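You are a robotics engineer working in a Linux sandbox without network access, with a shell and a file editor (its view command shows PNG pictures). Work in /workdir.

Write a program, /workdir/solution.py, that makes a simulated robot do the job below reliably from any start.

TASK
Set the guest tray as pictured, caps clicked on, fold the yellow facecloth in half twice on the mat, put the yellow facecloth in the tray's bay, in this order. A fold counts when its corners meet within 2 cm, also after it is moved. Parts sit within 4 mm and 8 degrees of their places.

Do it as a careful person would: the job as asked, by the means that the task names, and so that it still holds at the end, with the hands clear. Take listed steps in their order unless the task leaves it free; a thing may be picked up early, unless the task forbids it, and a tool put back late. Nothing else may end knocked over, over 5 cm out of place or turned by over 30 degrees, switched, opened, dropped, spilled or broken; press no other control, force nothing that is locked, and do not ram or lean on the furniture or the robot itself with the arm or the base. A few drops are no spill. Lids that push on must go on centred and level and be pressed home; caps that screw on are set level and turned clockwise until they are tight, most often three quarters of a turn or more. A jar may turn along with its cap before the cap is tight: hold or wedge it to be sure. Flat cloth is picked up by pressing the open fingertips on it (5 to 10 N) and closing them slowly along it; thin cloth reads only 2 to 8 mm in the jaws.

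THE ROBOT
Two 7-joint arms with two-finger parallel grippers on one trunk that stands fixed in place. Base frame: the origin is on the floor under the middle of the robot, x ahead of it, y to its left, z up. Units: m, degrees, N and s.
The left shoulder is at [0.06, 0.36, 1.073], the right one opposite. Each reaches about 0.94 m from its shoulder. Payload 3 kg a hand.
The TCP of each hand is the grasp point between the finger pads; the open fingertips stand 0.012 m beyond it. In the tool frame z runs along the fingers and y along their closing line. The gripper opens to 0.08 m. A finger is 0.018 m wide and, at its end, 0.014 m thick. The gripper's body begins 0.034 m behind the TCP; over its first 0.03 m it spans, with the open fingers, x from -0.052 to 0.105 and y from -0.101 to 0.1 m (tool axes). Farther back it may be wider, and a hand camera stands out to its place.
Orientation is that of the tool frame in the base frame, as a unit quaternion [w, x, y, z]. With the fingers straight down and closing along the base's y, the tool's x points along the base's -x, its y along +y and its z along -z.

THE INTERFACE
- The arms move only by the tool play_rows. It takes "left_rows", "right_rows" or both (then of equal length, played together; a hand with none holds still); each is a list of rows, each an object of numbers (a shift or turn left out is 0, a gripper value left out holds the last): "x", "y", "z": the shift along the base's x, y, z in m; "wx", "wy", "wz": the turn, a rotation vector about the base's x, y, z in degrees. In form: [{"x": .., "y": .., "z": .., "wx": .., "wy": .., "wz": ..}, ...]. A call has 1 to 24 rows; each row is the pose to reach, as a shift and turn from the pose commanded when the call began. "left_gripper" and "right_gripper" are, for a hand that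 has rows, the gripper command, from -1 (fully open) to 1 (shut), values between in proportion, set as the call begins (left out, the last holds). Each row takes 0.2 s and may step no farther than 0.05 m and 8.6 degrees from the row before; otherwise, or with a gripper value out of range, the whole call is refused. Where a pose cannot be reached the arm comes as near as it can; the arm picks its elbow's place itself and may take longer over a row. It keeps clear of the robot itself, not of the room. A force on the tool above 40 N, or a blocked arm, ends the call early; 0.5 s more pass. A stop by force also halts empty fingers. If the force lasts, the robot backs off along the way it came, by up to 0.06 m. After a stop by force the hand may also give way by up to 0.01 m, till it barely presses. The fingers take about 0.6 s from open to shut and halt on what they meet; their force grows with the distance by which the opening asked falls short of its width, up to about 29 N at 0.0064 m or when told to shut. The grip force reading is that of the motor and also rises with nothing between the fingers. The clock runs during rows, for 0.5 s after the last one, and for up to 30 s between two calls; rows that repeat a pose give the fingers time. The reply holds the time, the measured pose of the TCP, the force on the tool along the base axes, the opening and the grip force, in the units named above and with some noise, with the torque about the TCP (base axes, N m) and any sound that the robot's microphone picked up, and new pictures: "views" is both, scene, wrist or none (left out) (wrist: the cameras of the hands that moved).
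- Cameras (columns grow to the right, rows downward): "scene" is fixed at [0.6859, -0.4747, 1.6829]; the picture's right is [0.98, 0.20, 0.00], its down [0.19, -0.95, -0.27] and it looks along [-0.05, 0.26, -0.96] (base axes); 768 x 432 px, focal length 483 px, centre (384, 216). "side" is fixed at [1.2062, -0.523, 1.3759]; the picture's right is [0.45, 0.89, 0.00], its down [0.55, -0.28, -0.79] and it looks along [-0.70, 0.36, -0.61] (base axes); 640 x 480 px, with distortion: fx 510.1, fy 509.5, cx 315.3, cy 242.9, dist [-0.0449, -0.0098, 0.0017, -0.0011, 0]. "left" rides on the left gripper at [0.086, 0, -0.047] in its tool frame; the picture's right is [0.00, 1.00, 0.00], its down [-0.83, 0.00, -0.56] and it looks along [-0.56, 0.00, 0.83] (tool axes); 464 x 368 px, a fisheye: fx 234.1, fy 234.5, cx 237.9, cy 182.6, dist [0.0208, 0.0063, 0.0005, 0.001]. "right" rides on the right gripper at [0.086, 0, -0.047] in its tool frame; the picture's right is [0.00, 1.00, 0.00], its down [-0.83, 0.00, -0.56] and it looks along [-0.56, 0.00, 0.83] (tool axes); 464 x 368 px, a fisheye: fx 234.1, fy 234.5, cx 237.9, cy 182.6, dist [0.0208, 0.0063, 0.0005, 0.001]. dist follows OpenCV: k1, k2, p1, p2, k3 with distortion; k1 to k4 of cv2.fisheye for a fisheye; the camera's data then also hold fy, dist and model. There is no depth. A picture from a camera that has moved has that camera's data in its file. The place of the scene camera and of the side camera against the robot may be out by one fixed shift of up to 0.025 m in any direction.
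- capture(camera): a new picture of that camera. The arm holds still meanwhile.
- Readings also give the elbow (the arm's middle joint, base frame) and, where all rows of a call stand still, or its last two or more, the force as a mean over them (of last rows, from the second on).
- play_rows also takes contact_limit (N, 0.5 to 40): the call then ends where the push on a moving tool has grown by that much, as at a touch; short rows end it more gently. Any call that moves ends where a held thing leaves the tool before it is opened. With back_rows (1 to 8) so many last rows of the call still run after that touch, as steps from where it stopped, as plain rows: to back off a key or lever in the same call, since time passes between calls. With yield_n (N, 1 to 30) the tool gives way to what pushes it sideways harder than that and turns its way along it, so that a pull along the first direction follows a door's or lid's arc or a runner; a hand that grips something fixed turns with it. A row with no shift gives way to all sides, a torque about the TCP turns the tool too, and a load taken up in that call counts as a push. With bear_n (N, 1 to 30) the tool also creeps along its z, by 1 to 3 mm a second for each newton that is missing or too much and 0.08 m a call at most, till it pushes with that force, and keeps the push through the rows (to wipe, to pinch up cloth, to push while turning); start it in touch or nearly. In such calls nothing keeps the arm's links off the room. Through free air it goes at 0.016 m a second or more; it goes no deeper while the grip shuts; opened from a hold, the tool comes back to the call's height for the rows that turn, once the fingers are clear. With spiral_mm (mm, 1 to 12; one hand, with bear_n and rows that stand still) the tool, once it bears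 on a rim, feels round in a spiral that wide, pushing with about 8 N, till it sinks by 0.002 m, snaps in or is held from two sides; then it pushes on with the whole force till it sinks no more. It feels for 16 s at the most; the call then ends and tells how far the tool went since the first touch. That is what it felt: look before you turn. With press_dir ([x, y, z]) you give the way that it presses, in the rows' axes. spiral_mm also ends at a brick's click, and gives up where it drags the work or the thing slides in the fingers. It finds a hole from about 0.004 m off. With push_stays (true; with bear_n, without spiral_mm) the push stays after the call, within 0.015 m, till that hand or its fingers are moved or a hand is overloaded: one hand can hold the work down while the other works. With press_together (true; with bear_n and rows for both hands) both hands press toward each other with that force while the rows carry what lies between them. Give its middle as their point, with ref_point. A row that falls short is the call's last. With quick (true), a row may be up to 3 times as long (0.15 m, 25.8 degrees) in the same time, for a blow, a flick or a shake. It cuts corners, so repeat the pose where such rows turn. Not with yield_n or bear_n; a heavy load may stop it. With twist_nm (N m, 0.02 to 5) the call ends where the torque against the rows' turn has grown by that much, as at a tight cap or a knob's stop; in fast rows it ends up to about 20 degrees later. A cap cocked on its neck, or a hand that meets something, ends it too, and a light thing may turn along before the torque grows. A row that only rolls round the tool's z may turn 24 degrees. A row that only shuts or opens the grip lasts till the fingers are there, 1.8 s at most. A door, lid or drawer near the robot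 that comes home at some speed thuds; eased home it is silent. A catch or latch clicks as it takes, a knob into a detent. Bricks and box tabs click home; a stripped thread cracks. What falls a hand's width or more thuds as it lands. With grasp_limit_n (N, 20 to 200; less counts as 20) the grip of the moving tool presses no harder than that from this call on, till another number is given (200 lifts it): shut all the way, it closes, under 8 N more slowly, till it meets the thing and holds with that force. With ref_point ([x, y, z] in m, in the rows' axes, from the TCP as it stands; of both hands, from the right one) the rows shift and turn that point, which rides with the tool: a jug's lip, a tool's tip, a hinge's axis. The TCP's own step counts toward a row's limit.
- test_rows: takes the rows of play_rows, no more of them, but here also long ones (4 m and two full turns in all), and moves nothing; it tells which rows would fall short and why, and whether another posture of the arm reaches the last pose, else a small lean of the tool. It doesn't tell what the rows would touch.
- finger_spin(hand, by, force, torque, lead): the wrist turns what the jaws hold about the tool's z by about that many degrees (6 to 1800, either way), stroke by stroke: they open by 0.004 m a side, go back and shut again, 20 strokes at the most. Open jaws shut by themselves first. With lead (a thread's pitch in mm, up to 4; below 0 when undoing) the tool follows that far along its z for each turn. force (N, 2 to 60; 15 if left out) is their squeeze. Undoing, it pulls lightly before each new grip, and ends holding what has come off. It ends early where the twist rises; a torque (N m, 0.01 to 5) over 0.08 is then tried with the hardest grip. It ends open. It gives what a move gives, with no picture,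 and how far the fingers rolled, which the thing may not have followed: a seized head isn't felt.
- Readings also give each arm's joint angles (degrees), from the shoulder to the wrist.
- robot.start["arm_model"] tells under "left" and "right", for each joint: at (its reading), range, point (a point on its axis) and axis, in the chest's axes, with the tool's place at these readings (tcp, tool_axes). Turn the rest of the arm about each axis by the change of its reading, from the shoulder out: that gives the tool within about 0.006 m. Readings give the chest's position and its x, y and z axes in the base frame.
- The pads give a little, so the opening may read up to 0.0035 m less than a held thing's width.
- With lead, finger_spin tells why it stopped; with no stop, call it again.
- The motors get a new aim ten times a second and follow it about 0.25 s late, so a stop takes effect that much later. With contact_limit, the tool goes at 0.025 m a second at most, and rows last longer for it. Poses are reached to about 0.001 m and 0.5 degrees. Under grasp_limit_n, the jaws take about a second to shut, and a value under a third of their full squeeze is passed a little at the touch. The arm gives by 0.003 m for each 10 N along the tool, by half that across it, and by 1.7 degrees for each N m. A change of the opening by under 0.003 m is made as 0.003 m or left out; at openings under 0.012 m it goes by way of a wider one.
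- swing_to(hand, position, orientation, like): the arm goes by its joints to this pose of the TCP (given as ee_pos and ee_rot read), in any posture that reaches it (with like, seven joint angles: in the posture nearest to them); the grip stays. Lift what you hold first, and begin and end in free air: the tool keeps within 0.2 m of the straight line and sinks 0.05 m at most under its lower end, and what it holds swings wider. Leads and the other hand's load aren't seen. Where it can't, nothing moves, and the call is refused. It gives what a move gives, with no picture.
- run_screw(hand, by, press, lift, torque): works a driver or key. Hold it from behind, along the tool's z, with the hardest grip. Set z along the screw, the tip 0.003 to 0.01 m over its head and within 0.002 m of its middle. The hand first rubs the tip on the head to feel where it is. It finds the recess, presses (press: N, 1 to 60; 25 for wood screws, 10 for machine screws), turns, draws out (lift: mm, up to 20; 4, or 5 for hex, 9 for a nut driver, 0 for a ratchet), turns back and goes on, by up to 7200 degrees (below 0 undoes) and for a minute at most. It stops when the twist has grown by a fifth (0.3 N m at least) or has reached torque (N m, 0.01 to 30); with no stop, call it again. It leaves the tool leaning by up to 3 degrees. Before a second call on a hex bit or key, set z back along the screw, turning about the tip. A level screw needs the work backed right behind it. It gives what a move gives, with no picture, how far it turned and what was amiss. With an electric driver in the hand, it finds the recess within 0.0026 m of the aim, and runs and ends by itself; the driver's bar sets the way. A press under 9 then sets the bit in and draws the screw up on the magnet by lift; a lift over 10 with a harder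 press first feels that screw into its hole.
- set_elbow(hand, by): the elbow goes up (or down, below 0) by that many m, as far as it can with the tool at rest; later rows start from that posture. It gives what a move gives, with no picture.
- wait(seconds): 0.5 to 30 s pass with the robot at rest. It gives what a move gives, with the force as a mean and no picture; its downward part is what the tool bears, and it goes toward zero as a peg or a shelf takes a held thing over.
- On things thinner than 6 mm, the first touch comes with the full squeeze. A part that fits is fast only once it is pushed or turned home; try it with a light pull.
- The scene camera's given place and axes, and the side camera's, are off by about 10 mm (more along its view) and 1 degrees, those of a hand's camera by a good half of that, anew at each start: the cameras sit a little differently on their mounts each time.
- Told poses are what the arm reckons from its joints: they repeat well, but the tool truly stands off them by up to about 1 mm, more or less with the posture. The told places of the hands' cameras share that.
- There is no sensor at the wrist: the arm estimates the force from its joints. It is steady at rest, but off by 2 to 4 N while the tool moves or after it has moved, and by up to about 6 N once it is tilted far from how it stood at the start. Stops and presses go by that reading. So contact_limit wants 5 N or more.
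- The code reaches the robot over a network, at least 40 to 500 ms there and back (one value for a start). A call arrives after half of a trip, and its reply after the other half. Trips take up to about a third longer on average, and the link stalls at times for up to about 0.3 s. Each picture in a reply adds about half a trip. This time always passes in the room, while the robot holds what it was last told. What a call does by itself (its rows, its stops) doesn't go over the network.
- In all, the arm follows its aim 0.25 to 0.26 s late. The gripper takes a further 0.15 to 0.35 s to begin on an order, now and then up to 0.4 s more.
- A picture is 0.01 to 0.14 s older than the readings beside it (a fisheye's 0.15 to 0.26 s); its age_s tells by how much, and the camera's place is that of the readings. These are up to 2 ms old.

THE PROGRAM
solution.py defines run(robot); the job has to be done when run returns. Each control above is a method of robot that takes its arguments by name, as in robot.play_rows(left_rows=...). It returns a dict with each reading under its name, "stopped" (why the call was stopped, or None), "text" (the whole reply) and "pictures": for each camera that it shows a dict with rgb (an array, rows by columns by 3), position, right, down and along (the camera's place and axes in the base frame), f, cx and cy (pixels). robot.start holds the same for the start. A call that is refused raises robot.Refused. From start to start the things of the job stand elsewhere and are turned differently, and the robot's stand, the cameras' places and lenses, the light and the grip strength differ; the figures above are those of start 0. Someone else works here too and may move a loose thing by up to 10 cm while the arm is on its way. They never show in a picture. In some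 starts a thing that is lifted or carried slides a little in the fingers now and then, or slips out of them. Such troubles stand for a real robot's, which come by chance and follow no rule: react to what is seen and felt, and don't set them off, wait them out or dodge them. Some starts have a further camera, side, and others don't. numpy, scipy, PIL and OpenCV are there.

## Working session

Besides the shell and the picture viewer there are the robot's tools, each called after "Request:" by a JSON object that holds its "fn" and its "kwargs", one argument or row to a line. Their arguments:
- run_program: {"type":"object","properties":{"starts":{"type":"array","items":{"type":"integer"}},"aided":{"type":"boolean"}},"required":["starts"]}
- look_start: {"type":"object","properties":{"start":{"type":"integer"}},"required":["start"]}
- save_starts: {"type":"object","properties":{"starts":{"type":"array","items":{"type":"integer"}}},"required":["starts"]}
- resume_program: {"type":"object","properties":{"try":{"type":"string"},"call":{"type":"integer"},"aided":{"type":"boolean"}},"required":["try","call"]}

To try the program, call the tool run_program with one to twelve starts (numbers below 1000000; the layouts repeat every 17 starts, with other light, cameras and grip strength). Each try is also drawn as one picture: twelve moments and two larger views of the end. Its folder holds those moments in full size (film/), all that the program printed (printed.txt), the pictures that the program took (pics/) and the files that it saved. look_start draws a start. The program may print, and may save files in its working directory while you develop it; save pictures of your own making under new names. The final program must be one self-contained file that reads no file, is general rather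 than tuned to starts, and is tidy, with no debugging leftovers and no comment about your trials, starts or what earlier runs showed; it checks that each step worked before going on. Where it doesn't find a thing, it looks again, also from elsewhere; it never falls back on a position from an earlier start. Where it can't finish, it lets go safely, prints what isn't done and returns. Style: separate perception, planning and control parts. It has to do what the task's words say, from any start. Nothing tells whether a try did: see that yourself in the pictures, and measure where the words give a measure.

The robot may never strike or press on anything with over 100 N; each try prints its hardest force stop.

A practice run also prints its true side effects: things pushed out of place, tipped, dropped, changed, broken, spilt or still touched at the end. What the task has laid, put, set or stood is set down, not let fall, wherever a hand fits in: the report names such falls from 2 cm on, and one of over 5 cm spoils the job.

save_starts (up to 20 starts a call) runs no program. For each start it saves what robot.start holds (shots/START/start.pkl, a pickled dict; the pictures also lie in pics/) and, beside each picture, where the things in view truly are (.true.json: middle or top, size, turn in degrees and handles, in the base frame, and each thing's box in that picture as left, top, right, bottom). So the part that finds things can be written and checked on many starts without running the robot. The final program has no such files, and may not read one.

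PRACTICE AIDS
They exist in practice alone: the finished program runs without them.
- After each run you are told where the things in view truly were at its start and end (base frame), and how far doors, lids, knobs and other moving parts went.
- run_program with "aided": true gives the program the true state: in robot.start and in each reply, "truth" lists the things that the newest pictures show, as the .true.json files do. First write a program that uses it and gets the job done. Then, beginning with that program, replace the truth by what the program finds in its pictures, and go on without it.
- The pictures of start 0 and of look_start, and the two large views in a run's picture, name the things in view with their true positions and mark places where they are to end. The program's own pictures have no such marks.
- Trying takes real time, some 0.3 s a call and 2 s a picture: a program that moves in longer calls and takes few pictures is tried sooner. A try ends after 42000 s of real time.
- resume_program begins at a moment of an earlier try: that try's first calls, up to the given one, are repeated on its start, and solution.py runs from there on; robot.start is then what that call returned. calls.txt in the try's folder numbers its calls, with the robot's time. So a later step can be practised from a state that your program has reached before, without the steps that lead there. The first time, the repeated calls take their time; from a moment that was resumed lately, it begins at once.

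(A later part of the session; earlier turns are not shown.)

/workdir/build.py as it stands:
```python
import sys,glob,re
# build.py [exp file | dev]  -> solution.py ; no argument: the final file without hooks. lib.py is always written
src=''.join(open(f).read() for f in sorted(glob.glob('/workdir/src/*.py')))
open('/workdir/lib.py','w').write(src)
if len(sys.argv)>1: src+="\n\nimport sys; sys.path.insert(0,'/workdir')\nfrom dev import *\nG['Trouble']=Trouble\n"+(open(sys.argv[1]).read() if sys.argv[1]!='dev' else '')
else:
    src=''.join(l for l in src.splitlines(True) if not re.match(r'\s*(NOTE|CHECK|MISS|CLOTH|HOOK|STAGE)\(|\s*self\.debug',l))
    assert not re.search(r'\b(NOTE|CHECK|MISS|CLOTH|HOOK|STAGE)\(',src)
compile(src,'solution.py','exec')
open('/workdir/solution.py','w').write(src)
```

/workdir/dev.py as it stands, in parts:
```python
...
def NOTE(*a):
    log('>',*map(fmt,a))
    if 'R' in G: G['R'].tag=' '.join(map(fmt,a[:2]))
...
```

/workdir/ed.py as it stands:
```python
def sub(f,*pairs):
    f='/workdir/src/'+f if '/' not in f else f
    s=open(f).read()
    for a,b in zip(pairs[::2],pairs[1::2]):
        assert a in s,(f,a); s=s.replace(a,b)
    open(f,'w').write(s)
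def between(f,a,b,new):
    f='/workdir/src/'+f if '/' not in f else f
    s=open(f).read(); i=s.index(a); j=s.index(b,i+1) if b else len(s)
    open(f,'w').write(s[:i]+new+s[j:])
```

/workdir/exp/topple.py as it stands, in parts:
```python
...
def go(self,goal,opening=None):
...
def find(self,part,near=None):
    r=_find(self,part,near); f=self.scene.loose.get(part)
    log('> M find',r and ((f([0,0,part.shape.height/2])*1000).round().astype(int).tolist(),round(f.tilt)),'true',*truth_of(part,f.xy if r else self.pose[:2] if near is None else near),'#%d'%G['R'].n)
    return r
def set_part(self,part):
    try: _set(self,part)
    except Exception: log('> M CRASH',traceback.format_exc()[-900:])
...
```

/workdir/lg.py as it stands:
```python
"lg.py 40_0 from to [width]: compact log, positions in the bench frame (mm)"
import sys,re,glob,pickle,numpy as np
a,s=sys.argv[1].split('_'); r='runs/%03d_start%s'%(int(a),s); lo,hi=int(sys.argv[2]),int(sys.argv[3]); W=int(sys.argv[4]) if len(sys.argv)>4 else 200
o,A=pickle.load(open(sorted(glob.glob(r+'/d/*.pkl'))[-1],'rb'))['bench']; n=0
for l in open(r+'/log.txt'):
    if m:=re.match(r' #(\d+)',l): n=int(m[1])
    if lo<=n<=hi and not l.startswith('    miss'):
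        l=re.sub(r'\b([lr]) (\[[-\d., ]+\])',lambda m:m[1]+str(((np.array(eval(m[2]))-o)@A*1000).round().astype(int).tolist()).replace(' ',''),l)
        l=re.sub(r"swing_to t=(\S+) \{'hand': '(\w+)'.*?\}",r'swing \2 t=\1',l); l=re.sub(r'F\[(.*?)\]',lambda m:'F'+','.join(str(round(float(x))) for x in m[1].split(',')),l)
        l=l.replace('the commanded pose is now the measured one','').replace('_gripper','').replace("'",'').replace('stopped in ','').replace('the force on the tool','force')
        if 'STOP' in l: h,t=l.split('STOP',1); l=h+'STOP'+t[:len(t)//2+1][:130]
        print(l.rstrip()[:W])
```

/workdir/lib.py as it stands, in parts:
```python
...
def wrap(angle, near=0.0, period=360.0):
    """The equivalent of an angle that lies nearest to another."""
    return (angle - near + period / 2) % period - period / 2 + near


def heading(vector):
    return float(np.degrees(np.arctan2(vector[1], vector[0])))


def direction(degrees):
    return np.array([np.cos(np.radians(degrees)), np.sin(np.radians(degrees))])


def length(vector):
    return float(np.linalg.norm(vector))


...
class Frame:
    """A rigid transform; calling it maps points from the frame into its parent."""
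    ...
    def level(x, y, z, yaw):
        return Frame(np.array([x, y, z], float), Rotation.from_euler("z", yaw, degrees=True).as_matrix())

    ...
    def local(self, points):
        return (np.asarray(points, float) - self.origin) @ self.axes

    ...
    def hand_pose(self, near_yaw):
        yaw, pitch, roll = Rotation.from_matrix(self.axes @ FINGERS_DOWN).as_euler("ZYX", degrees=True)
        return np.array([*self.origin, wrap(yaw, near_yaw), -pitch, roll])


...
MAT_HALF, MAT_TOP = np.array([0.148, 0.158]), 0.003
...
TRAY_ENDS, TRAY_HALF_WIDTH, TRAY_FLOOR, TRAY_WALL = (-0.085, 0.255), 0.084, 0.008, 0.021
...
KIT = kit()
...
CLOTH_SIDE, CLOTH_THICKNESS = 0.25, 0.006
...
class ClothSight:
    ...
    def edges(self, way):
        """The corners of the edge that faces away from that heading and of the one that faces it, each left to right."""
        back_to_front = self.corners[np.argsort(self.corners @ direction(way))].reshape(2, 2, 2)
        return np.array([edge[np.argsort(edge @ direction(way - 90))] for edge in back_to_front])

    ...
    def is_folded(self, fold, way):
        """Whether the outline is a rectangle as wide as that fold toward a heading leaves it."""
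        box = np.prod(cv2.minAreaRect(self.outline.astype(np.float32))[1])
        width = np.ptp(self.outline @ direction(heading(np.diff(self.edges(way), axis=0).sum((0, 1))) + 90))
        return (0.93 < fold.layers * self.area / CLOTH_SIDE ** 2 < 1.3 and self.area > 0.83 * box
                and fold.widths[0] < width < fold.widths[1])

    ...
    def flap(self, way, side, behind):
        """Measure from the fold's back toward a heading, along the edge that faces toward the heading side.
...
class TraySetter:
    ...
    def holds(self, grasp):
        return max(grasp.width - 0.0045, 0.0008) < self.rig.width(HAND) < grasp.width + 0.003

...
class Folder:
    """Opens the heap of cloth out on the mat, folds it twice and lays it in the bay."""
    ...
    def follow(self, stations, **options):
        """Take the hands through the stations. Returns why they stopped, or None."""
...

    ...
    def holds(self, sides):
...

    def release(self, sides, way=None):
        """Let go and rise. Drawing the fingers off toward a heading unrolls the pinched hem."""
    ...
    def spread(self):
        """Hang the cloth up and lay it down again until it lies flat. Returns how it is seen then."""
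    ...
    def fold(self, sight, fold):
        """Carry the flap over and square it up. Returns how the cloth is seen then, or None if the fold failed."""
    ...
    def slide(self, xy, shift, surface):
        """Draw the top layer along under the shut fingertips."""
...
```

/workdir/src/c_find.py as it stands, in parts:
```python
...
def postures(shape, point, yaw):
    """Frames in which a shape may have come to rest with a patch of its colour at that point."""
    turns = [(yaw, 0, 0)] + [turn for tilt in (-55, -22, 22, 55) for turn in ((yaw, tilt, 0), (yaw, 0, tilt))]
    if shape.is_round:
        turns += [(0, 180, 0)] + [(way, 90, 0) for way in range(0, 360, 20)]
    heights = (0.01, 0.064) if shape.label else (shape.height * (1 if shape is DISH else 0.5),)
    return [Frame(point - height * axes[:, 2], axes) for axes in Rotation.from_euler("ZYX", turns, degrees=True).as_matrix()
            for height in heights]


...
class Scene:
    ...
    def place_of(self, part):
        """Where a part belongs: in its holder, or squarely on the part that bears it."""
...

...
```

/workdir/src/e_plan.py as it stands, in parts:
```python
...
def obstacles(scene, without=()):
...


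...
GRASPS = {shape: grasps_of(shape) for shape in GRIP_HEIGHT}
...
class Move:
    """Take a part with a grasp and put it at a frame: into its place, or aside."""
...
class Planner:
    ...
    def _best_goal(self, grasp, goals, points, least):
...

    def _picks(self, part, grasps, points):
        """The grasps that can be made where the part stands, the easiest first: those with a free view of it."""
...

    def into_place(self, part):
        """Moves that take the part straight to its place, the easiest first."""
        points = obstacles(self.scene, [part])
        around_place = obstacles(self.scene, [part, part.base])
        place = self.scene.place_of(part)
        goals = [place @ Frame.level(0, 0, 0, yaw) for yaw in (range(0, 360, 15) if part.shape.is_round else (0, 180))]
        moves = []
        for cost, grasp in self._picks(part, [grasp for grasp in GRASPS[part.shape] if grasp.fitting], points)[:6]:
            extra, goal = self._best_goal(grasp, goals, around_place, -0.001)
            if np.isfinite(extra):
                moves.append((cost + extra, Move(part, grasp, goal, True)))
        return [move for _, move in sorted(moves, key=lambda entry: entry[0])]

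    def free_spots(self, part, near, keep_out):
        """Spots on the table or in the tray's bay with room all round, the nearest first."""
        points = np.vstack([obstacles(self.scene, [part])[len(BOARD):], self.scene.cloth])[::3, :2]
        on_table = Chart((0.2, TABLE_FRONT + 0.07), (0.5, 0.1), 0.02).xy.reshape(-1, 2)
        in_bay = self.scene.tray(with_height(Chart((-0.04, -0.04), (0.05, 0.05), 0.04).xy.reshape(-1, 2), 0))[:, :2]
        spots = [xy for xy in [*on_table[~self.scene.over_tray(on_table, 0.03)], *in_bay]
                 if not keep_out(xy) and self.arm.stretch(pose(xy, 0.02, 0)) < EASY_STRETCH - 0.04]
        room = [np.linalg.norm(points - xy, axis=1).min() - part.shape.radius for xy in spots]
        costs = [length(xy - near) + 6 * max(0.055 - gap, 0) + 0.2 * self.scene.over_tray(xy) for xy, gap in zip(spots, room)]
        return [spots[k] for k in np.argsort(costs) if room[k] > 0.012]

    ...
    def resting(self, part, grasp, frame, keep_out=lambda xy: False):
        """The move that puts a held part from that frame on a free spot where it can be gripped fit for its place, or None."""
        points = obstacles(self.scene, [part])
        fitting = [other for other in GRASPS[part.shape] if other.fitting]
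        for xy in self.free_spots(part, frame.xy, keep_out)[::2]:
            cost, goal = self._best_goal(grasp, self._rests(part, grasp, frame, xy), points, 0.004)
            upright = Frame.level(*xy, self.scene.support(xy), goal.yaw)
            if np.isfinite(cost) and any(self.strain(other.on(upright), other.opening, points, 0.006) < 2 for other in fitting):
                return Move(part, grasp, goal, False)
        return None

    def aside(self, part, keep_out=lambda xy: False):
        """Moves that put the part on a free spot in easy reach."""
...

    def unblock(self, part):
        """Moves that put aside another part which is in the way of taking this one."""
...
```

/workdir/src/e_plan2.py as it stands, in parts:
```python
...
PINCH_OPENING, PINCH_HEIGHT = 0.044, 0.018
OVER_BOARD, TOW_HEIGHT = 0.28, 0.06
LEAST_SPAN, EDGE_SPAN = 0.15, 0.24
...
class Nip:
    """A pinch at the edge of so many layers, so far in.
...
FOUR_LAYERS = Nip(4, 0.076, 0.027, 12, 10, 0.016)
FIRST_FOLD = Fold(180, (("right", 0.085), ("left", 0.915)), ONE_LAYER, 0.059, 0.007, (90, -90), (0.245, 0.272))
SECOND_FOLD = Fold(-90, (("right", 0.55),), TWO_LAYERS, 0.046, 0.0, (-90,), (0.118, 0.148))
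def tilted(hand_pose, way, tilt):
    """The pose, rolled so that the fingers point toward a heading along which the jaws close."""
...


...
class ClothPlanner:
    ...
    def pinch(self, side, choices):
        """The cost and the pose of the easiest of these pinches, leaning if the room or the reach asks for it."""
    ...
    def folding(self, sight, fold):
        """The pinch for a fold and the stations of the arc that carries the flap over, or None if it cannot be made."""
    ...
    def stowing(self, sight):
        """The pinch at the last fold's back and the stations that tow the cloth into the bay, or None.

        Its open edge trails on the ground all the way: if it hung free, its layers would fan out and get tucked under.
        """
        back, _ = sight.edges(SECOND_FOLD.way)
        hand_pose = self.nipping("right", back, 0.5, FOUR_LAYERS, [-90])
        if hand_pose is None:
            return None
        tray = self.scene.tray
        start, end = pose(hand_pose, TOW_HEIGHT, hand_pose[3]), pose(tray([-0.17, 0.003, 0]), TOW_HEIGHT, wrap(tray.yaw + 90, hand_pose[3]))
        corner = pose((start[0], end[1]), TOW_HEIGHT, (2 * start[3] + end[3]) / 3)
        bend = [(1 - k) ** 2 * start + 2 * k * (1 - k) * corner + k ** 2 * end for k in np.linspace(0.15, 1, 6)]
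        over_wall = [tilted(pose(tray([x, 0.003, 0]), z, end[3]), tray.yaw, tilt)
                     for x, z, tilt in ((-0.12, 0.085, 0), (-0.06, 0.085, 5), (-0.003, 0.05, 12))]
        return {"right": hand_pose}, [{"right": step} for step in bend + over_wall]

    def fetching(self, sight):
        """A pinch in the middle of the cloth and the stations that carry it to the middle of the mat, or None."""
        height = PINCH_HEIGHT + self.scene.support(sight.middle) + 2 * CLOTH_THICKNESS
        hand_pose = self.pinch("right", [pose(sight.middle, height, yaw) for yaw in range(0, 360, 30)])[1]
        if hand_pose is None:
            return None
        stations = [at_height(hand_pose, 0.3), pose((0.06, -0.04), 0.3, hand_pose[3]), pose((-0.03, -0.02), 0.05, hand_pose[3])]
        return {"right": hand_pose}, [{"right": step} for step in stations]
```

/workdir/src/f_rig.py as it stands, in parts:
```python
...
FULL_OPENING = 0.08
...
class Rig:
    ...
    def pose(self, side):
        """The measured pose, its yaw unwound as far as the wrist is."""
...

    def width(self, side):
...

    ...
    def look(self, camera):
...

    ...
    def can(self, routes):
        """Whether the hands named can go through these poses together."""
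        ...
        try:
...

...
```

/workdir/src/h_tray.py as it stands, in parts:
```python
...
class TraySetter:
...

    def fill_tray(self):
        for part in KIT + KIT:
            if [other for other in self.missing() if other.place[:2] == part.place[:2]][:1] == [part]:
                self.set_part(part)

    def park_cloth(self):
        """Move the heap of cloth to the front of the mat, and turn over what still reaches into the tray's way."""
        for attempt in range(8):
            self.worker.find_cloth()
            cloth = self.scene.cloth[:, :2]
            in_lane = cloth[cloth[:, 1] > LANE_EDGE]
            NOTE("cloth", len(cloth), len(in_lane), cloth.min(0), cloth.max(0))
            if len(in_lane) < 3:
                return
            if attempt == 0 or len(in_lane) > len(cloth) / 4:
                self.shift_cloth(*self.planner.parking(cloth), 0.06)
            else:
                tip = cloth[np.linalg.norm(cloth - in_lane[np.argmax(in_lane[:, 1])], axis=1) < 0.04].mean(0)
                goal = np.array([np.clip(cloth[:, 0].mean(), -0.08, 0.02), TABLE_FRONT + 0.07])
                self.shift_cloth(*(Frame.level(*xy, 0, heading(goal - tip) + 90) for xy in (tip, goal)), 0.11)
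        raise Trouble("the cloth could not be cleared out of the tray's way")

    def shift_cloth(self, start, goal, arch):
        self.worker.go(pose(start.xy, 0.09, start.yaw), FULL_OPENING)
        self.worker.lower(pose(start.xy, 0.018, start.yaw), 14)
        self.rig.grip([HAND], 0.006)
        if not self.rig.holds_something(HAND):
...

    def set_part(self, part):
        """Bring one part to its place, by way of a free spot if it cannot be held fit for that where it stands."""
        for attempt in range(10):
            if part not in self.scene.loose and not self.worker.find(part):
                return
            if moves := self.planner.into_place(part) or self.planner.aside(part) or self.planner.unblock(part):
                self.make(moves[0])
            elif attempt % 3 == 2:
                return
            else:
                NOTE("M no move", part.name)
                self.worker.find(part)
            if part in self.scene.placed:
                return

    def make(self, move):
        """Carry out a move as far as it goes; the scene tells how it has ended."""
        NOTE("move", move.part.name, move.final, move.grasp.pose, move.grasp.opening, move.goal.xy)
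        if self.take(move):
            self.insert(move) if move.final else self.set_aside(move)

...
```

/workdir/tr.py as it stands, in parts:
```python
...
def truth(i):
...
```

```bash
cd /workdir && python - <<'E'
from ed import *
sub('c_find.py','turns += [(0, 180, 0)] + [(way, 90, 0) for way in range(0, 360, 20)]','turns += [(way, 90, 0) for way in range(0, 360, 20)]')
between('e_plan.py','    def into_place(self, part):','    def free_spots','''    def _placing(self, part, grasp):
        """The cost of putting a part into its place with a grasp, and the easiest frame for that."""
        place = self.scene.place_of(part)
        goals = [place @ Frame.level(0, 0, 0, yaw) for yaw in (range(0, 360, 15) if part.shape.is_round else (0, 180))]
        return self._best_goal(grasp, goals, obstacles(self.scene, [part, part.base]), -0.001)

    def into_place(self, part):
        """Moves that take the part straight to its place, the easiest first."""
        moves = []
        for cost, grasp in self._picks(part, [grasp for grasp in GRASPS[part.shape] if grasp.fitting], obstacles(self.scene, [part]))[:6]:
            extra, goal = self._placing(part, grasp)
            if np.isfinite(extra):
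                moves.append((cost + extra, Move(part, grasp, goal, True)))
        return [move for _, move in sorted(moves, key=lambda entry: entry[0])]

    def toward_place(self, part):
        """Moves that take the part to its place, or else to a spot where it can be held fit for that, or else make room for it."""
        return self.into_place(part) or self.aside(part) or self.unblock(part)

''')
sub('e_plan.py','''if other.fitting]
''','''if other.fitting and (part.shape.is_round or np.isfinite(self._placing(part, other)[0]))]
''')
between('h_tray.py','    def fill_tray(self):','    def park_cloth','''    def fill_tray(self):
        """Keep working at the first part on the sheet for which something can be done."""
        for looks in (1, 2):
            moves_left, looks_left = dict.fromkeys(KIT, 10), dict.fromkeys(KIT, looks)
            while any(self.work_at(part, moves_left, looks_left) for part in self.due()):
                pass

    def due(self):
        """The missing parts that have none missing beneath them."""
        missing = self.missing()
        return [part for k, part in enumerate(missing) if all(other.place[:2] != part.place[:2] for other in missing[:k])]

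    def work_at(self, part, moves_left, looks_left):
        """Make a move for a part, or look for it anew if there is none. Tells whether anything was done."""
        if moves_left[part] and part in self.scene.loose and (moves := self.planner.toward_place(part)):
            moves_left[part] -= 1
            self.make(moves[0])
        elif looks_left[part]:
            NOTE("M no move", part.name)
            looks_left[part] -= 1
            self.worker.find(part)
        else:
            return False
        return True

''')
between('h_tray.py','    def set_part(self, part):','    def make(','')
E
python build.py && cat smoke.py | head -30; cat exp/topple.py | head -40; python lg.py 40_12 232 246 150; python lg.py 40_3 380 386 200; python lg.py 40_9 470 482 200
```

```text
from off import *
import time,pickle
for k in [int(a) for a in sys.argv[1:]] or (0,3,9):
    st=pickle.load(open(f'shots/{k}/start.pkl','rb')); b=true_bench(k)
    chest=Frame(np.array(st['chest position']),np.array(st['chest axes']).T); arm=Arm(b.local(chest(st['arm_model']['right']['point'][0])))
    s=Scene(); s.expect_tray(TRAY_ON_MAT.xy,0); s.loose=true_parts(k); P=Planner(s,arm)
    now=pose((.1,0),.2,45); out=[]; t0=time.time()
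    for part in KIT:
        for a in range(4):
            mv=P.into_place(part) or P.aside(part) or P.unblock(part)
            if not mv: out.append(part.name+':NONE'); break
            m=mv[0]; g=arm.wound(m.grasp.on(s.loose[m.part]))
            r1=P.route(now,raised(g,HOVER),m.grasp.opening); s.forget(m.part); load=(m.part,m.grasp.held())
            e=arm.wound(m.grasp.on(m.goal,True)); r2=P.route(g,raised(e,.03),m.grasp.width,load)
            L=sum(length((b_-a_)[:3]) for a_,b_ in zip([g]+r2,r2))
            out.append('%s%s n%d/%d z%.0f L%.0f/%.0f'%(m.part.name[:1]+m.part.name.split()[-1][:2],'' if m.final else '~',len(r1),len(r2),1000*(max(p[2] for p in r2)-g[2]),100*L,100*length((e-g)[:2])))
            if m.final: s.placed[m.part]=s.tray.inverse()@m.goal
            else: s.loose[m.part]=m.goal
            now=raised(e,.15)
            if part in s.placed: break
    print(k,'%.0fs'%(time.time()-t0),' | '.join(out),flush=True)
import traceback,dev
_go=Worker.go; _find=Worker.find; _set=TraySetter.set_part
def truth_of(part,near):
    R=G['R']; b=G['rig'].bench
    t=min(R.caps,key=lambda x:np.linalg.norm(b.local(x['centre'])[:2]-near)-(x.get('tilt',0)>20)) if part.name.endswith('cap') else R.truth[dev.TN.get(part.name,part.name)]
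    return (b.local(t['centre'])*1000).round().astype(int).tolist(),t.get('tilt')
def go(self,goal,opening=None):
    rng=G.setdefault('rng',np.random.default_rng(int(abs(self.rig.bench.origin[0])*1e7)))
    if 'victim' not in G: G['victim']=rng.choice(['orange bottle','pink bottle','orange cap','cotton pot','','cream bottle'])
    if self.load and self.load[0].name==G['victim']:
        part=self.load[0]; G['victim']=''; xy=np.array([.27,.05]); yaw=self.arm.outward(xy)+rng.uniform(120,190)
        _go(self,pose(xy,.2,yaw)); _go(self,pose(xy,.2,yaw,-62 if part.shape is not BOTTLE else -35))
        p=self.pose
        z=next(z for z in np.arange(.045,.2,.005) if clearance(self.arm,at_height(p,z),.08,obstacles(self.scene))>.004)
        self.rig.move(HAND,at_height(p,max(z,.06*(part.shape is BOTTLE))),step=.02); log('> M INJECT',part.name,z)
        self.rig.grip([HAND],0.08); self.rig.move(HAND,p)
        return 'left the tool'
    return _go(self,goal,opening)
def find(self,part,near=None):
    r=_find(self,part,near); f=self.scene.loose.get(part)
    log('> M find',r and ((f([0,0,part.shape.height/2])*1000).round().astype(int).tolist(),round(f.tilt)),'true',*truth_of(part,f.xy if r else self.pose[:2] if near is None else near),'#%d'%G['R'].n)
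    return r
def set_part(self,part):
    try: _set(self,part)
    except Exception: log('> M CRASH',traceback.format_exc()[-900:])
Worker.go=go; Worker.find=find; TraySetter.set_part=set_part
 #232 n=15 t=506.0 {right: -0.7} r[337,-163,97] F0,0,-1 w68.0 g0
 #233 capture right move pot lid
> CHECK seen pot lid err mm [-0.7 -0.5 -0. ] yaw -5.0 tilt est 0.0 true 0
 #234 n=5 t=510.0 {contact_limit: 10} r[338,-164,30] F0,0,-1 w68.0 g0 STOP row 5 (right hand): force changed by as much as was asked; the commanded po
 #235 n=5 t=511.6  r[337,-165,109] F-1,0,-1 w68.0 g0
 #236 n=13 t=514.9 {right: -1.0} r[319,-168,213] F0,0,-1 w79.9 g0
 #237 n=12 t=517.9 {right: -1.0} r[293,-171,212] F0,0,-2 w79.9 g0
 #238 capture right move pot lid
> seek pot lid
 #239 n=10 t=520.8 {right: -1.0} r[406,-137,141] F-2,0,-1 w79.9 g0
 #240 capture right seek pot lid
 #241 n=19 t=525.4 {right: -1.0} r[391,-182,147] F0,1,-1 w79.9 g0
 #242 capture right seek pot lid
 #243 n=18 t=529.9 {right: -1.0} r[359,-133,146] F0,0,-1 w79.9 g0
 #244 capture right seek pot lid
> M tumbled pot lid 0.8800 [ 0.389 -0.149  0.025] 177
> CHECK tumbled pot lid err mm [-0.6 -0.   6.6] yaw 42.1 tilt est 176.7 true 0
> M find ([390, -148, 16], 177) true [390, -148, 9] 0 #244
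> move pot lid False [   0.001    -0.0004    0.0031  340.     -165.        0.    ] 0.0720 [ 0.377  -0.1372]
 #245 n=19 t=535.3 {right: -0.8} r[388,-149,101] F-1,0,0 w72.1 g0
 #246 capture right move pot lid
> CHECK seen pot lid err mm [-0.1  0.5  6.6] yaw 46.6 tilt est 176.7 true 0
 #380 swing left t=808.9 l[-305,505,250] F1,0,0 w29.5 g0  stops so far: 2, the hardest at 40 N
 #381 n=8 t=811.9  l[-473,274,361] F1,-1,-2 w29.5 g0  stops so far: 2, the hardest at 40 N
> look 4
 #382 n=9 t=814.5 {right: -1.0} r[-30,28,276] F1,0,0 w80.0 g0  stops so far: 2, the hardest at 40 N
 #383 capture right look 4
> CLOTH sight area 1.03 true [[141, 83, 6], [103, -171, 6], [-148, -141, 7], [-117, 105, 6]] open 1.0
 #384 test every row is in reach
 #385 test every row is in reach
> CLOTH before true [[141, 83, 6], [103, -171, 6], [-148, -141, 7], [-117, 105, 6]] open 1.0
 #386 n=11 t=818.3 {right: -0.1} r[88,-144,279] F1,0,-1 w44.0 g0  stops so far: 2, the hardest at 40 N
 #470 n=5 t=969.6 {left: 0.25, right: 0.25} l[-85,91,31] F0,0,0 w30.3 g0 r[-85,-139,32] F-1,-3,0 w29.6 g0
 #471 n=5 t=971.2  l[-121,93,89] F-1,0,-1 w30.3 g0 r[-120,-140,89] F-1,-1,1 w29.6 g0
 #472 n=5 t=973.0  l[-120,92,280] F2,0,1 w30.3 g0 r[-120,-141,279] F0,-2,1 w29.6 g0
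 #473 n=11 t=975.7  l[-296,135,320] F1,0,-1 w30.3 g0
 #474 n=10 t=978.5  l[-471,175,360] F0,1,-1 w30.3 g0
> look 1
 #475 n=10 t=981.1 {right: -1.0} r[-33,25,276] F-1,-1,1 w79.9 g0
 #476 capture right look 1
> CLOTH sight area 1.03 true [[159, -134, 5], [135, 124, 6], [-111, 100, 7], [-97, -153, 13]] open 1.0
 #477 test left hand would fall short: row 6 (row 6: the arm would meet the other arm; short by 0.034 m and 0.0 degrees; no clear posture reaches the last pose f
> flat but no fold False
 #478 test left hand would fall short: row 5, 6 (row 5: the arm would meet the other arm; short by 0.014 m and 2.0 degrees; no clear posture reaches the last pos
 #479 test left hand would fall short: row 6, 7 (row 6: the arm would meet the other arm; short by 0.11 m and 0.0 degrees; no clear posture reaches the last pose
 #480 test every row is in reach
> grip (left, [0.12, 0.103, 0.018, -85.587, -10.0, 0.0]) (right, [0.138, -0.119, 0.018, 94.413, 0.0, 0.0])
> rank 2
 #481 n=10 t=984.9 {right: -0.1} r[138,-120,279] F0,-2,1 w44.2 g0
 #482 n=20 t=990.2 {left: -0.1} l[120,105,280] F0,0,0 w44.2 g0
```

```bash
cd /workdir && python - <<'E'
from ed import *
between('e_plan2.py','        tray = self.scene.tray\n        start, end = pose(hand_pose, TOW','    def fetching','''        lane = self.scene.tray(TOW_LANE)
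        start, corner = (np.array([hand_pose[0], y, lane[0, 2]]) for y in (hand_pose[1], lane[0, 1]))
        bend = [(1 - k) ** 2 * start + 2 * k * (1 - k) * corner + k ** 2 * lane[0] for k in np.linspace(0.15, 0.83, 5)]
        stations, course, last = [], hand_pose[3] - 90, start
        for point, tilt in zip([*bend, *lane], [0] * 7 + [5, 12]):
            course, last = wrap(heading((point - last)[:2] + TOW_LAG * direction(course)), course), point
            stations.append({"right": tilted(pose(point, point[2], course + 90), course, tilt)})
        return {"right": hand_pose}, stations

''')
sub('e_plan2.py','OVER_BOARD, TOW_HEIGHT = 0.28, 0.06','''OVER_BOARD, TOW_LAG = 0.28, 0.06
TOW_LANE = np.array([[-0.17, 0.02, 0.06], [-0.12, 0.017, 0.085], [-0.06, 0.01, 0.085], [-0.003, 0.003, 0.05]])''',
'''get tucked under.
''','''get tucked under.
        The hand turns no sooner than the cloth swings in behind it.
''')
E
cat > /tmp/a.py <<'E'
from off import *
for L in (.03,.06,.09,.12):
    lane=TOW_LANE+[.27,.08,0]; start=np.array([-.06,-.035,.06]); corner=np.array([-.06,lane[0,1],.06])
    bend = [(1 - k) ** 2 * start + 2 * k * (1 - k) * corner + k ** 2 * lane[0] for k in np.linspace(0.15, 0.83, 5)]
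    c,last=90,start; o=[]
    for p in [*bend,*lane]: c,last=heading((p-last)[:2]+L*direction(c)),p; o.append(round(c))
    print(L,o)
E
python build.py; ./py /tmp/a.py; python lg.py 40_16 505 516 150; python lg.py 40_13 540 566 200 | grep -a "^>"
```

```text
0.03 [87, 78, 63, 46, 28, 13, 3, -3, -6]
0.06 [88, 81, 70, 56, 40, 24, 11, 2, -2]
0.09 [88, 83, 74, 62, 48, 33, 20, 9, 3]
0.12 [89, 84, 77, 67, 54, 40, 28, 16, 9]
 #505 n=4 t=1108.6 {right: 1.0, bear_n: 12, grasp_limit_n: 29} r[-48,-64,23] F-10,-10,19 w16.9 g25  stops so far: 1, the hardest at 40 N
 #506 n=4 t=1110.1 {right: 1.0, bear_n: 12, grasp_limit_n: 29} r[-48,-64,24] F-10,-8,15 w16.7 g23  stops so far: 1, the hardest at 40 N
 #507 n=1 t=1111.0  r[-48,-64,24] F-10,-8,15 w16.7 g23  stops so far: 1, the hardest at 40 N
> pinched (right, 0.0167, 0.0238)
 #508 n=18 t=1115.2  r[62,85,55] F-1,0,-2 w13.7 g21  stops so far: 1, the hardest at 40 N
 #509 n=17 t=1119.3  r[263,84,50] F-1,1,-1 w13.2 g20  stops so far: 1, the hardest at 40 N
 #510 n=5 t=1121.8 {right: -0.5} r[263,84,50] F-1,0,-1 w60.2 g0  stops so far: 1, the hardest at 40 N
 #511 n=4 t=1123.5  r[264,84,100] F-1,-1,-2 w60.3 g0  stops so far: 1, the hardest at 40 N
> back 3
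 #512 n=12 t=1126.7 {right: -1.0} r[299,66,197] F-1,1,-1 w79.9 g0  stops so far: 1, the hardest at 40 N
 #513 n=11 t=1130.3 {right: -1.0} r[349,40,196] F0,1,-2 w79.9 g0  stops so far: 1, the hardest at 40 N
 #514 capture right back 3
> folded 3
 #515 n=5 t=1133.2 {right: -1.0} r[250,92,196] F0,1,-2 w79.9 g0  stops so far: 1, the hardest at 40 N
 #516 capture right folded 3
> CLOTH fold3 area 0.26 true [[216, 146, 29], [199, 139, 22], [204, 136, 17], [204, 136, 11]] open 0.27
> flaps [120. 137.  17.]
> M across [130, 135]
> pinched (left, 0.005, 0.019) (right, 0.0047, 0.0187)
> span 0.2253 0.0043 0.0043
> CLOTH hang true [[238, 110, 78], [226, 107, 299], [219, -153, 295], [213, -141, 73]] open 0.12
> look 3
> CLOTH sight area 1.00 true [[140, 105, 12], [-111, 100, 9], [-111, -151, 6], [138, -136, 6]] open 0.98
> CLOTH before true [[140, 105, 12], [-111, 100, 9], [-111, -151, 6], [138, -136, 6]] open 0.98
> pinched (right, 0.0086, 0.0184) (left, 0.0043, 0.0187)
```

```bash
cd /workdir && python - <<'E'
from ed import *
sub('e_plan2.py','(0.245, 0.272)','(0.245, 0.285)')
E
sed -i 's/^_go=Worker.go; _find=Worker.find; _set=.*/_go=Worker.go; _find=Worker.find/; /^def set_part/,/CRASH/d; s/; TraySetter.set_part=set_part//' exp/topple.py
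cat > exp/study.py <<'E'
import json,dataclasses,traceback
def corners(): return G['rig'].bench.local(G['R'].truth['yellow facecloth']['own_corners'])
def rec(k,**kw): log('> P',json.dumps(dict(k=k,n=G['R'].n,C=np.round(corners()*1000,1).tolist(),**kw)))
def do_fold(self,sight,fold,k):
    plan=self.planner.folding(sight,fold)
    if plan is None or not self.can(*plan): NOTE('no fold plan',plan is None); return None
    poses,arc=plan; rec(k+'a',pose=poses['right'].round(4).tolist(),end=arc[-1]['right'].round(4).tolist())
    ok=self.pinch(poses,fold.nip); rec(k+'p',w=[self.rig.width(s) for s in poses],z=self.worker.pose[2])
    ok=ok and self.holds(poses) and not self.follow(arc,step=.02,hold=1); rec(k+'c',w=[self.rig.width(s) for s in poses])
    self.release(poses,fold.way if ok else None)
    return see(self,fold,fold.way,sight.edges(fold.way)[1].mean(0),MAT_TOP,k)
def see(self,fold,way,edge,ground,k):
    surface=ground+fold.layers*CLOTH_THICKNESS; z=(ground+2*surface)/3
    NOTE('back',k[1]); behind=self.look(edge-.12*direction(way),.27,way+180,z); nb=G['R'].n
    NOTE('folded',k[1]); sight=self.look(edge+.02*direction(way),.27,way+180,z); nf=G['R'].n
    ok=bool(sight.is_folded(fold,way)); fl=[]
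    if ok: fl=[[f.top,f.whole] for f in [sight.flap(way,way+t,behind) for t in fold.sides]+[sight.flap(way-90,way,sight)]*(fold.layers==4)]
    no=None
    if ok and fold.layers==4:
        c=sight.edges(way)[1][1]; NOTE('oblique',k[1])
        self.worker.go(pose(c-.005*direction(way)+.022*direction(way+90),surface+.045,way+180),FULL_OPENING); self.worker.look(); no=G['R'].n
    rec(k,ok=ok,fl=np.round(np.array(fl)*1000).tolist(),pics=[nb,nf,no],way=way,ground=ground)
    return sight if ok else None
def one_round(self,rng):
    global TOW_LAG
    op=rng.choice([.044,.054]); P=dict(skew=rng.uniform(.006,.016),tilt=int(rng.choice([9,13])),op=op,share=rng.uniform(.45,.75),lag=rng.choice([.03,.06,.09,.12]))
    TOW_LAG=P['lag']; NOTE('round'); sight=self.spread(); rec('par',**P)
    F1=dataclasses.replace(FIRST_FOLD,skew=P['skew'])
    F2=dataclasses.replace(SECOND_FOLD,hands=(('right',P['share']),),nip=Nip(2,op,op/2-.010,12,P['tilt']*.044/op,op/2),lead=.04+(op-.044))
    sight=do_fold(self,sight,F1,'F1')
    sight=sight and do_fold(self,sight,F2,'F2')
    if not sight: return
    plan=self.planner.stowing(sight)
    if plan is None or not self.can(*plan): NOTE('no stow plan',plan is None); return
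    poses,st=plan
    ok=self.pinch(poses,FOUR_LAYERS); rec('F3p',w=[self.rig.width('right')])
    ok=ok and self.holds(poses) and not self.follow(st[:6],step=.015); rec('F3b',w=[self.rig.width('right')])
    ok=ok and not self.follow(st[6:],step=.015); rec('F3c',w=[self.rig.width('right')])
    self.release(poses); tray=self.scene.tray; way=tray.yaw+180; edge=tray([-.06,.01,0])[:2]
    if see(self,F2,way,edge,TRAY_FLOOR,'F3'):
        C=corners(); C=C[np.argsort(C[:,2])][:,:2]; shift=C[:2].mean(0)-C[2:].mean(0)
        if .006<length(shift)<.04:
            self.slide(C[3]+[.036,-.036]-shift/2,shift,TRAY_FLOOR+.024); rec('S',shift=(shift*1000).round(1).tolist())
            see(self,F2,way,edge,TRAY_FLOOR,'F4')
def study(self):
    rng=np.random.default_rng(int(abs(self.rig.bench.origin[0])*1e7)); t0=time.time()
    while time.time()-t0<75*60:
        try: one_round(self,rng)
        except Trouble: raise
        except Exception: log('> M CRASH',traceback.format_exc()[-900:]); return
Folder.fold_and_stow=study
E
python build.py exp/study.py; ./py smoke.py 8 | cut -c1-300
```

```text
8 6s tbo n6/15 z43 L30/26 | pbo n11/15 z43 L33/30 | cbo n13/19 z43 L43/37 | obo n12/13 z43 L25/17 | tca n11/17 z108 L40/33 | pca n16/17 z108 L36/30 | cca n10/14 z108 L29/24 | oca n11/17 z108 L39/31 | sdi~ n26/12 z32 L27/22 | sdi n18/12 z39 L26/23 | sre~ n18/15 z36 L36/27 | sre n29/16 z48 L27/23 | ss
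```

```bash
cd /workdir && sed -i 's/    while time.time()-t0<75\*60:/    for _ in range(7):\n        if time.time()-t0>75*60: break/' exp/study.py && python build.py exp/study.py && tail -9 solution.py
```

```text
            see(self,F2,way,edge,TRAY_FLOOR,'F4')
def study(self):
    rng=np.random.default_rng(int(abs(self.rig.bench.origin[0])*1e7)); t0=time.time()
    for _ in range(7):
        if time.time()-t0>75*60: break
        try: one_round(self,rng)
        except Trouble: raise
        except Exception: log('> M CRASH',traceback.format_exc()[-900:]); return
Folder.fold_and_stow=study
```

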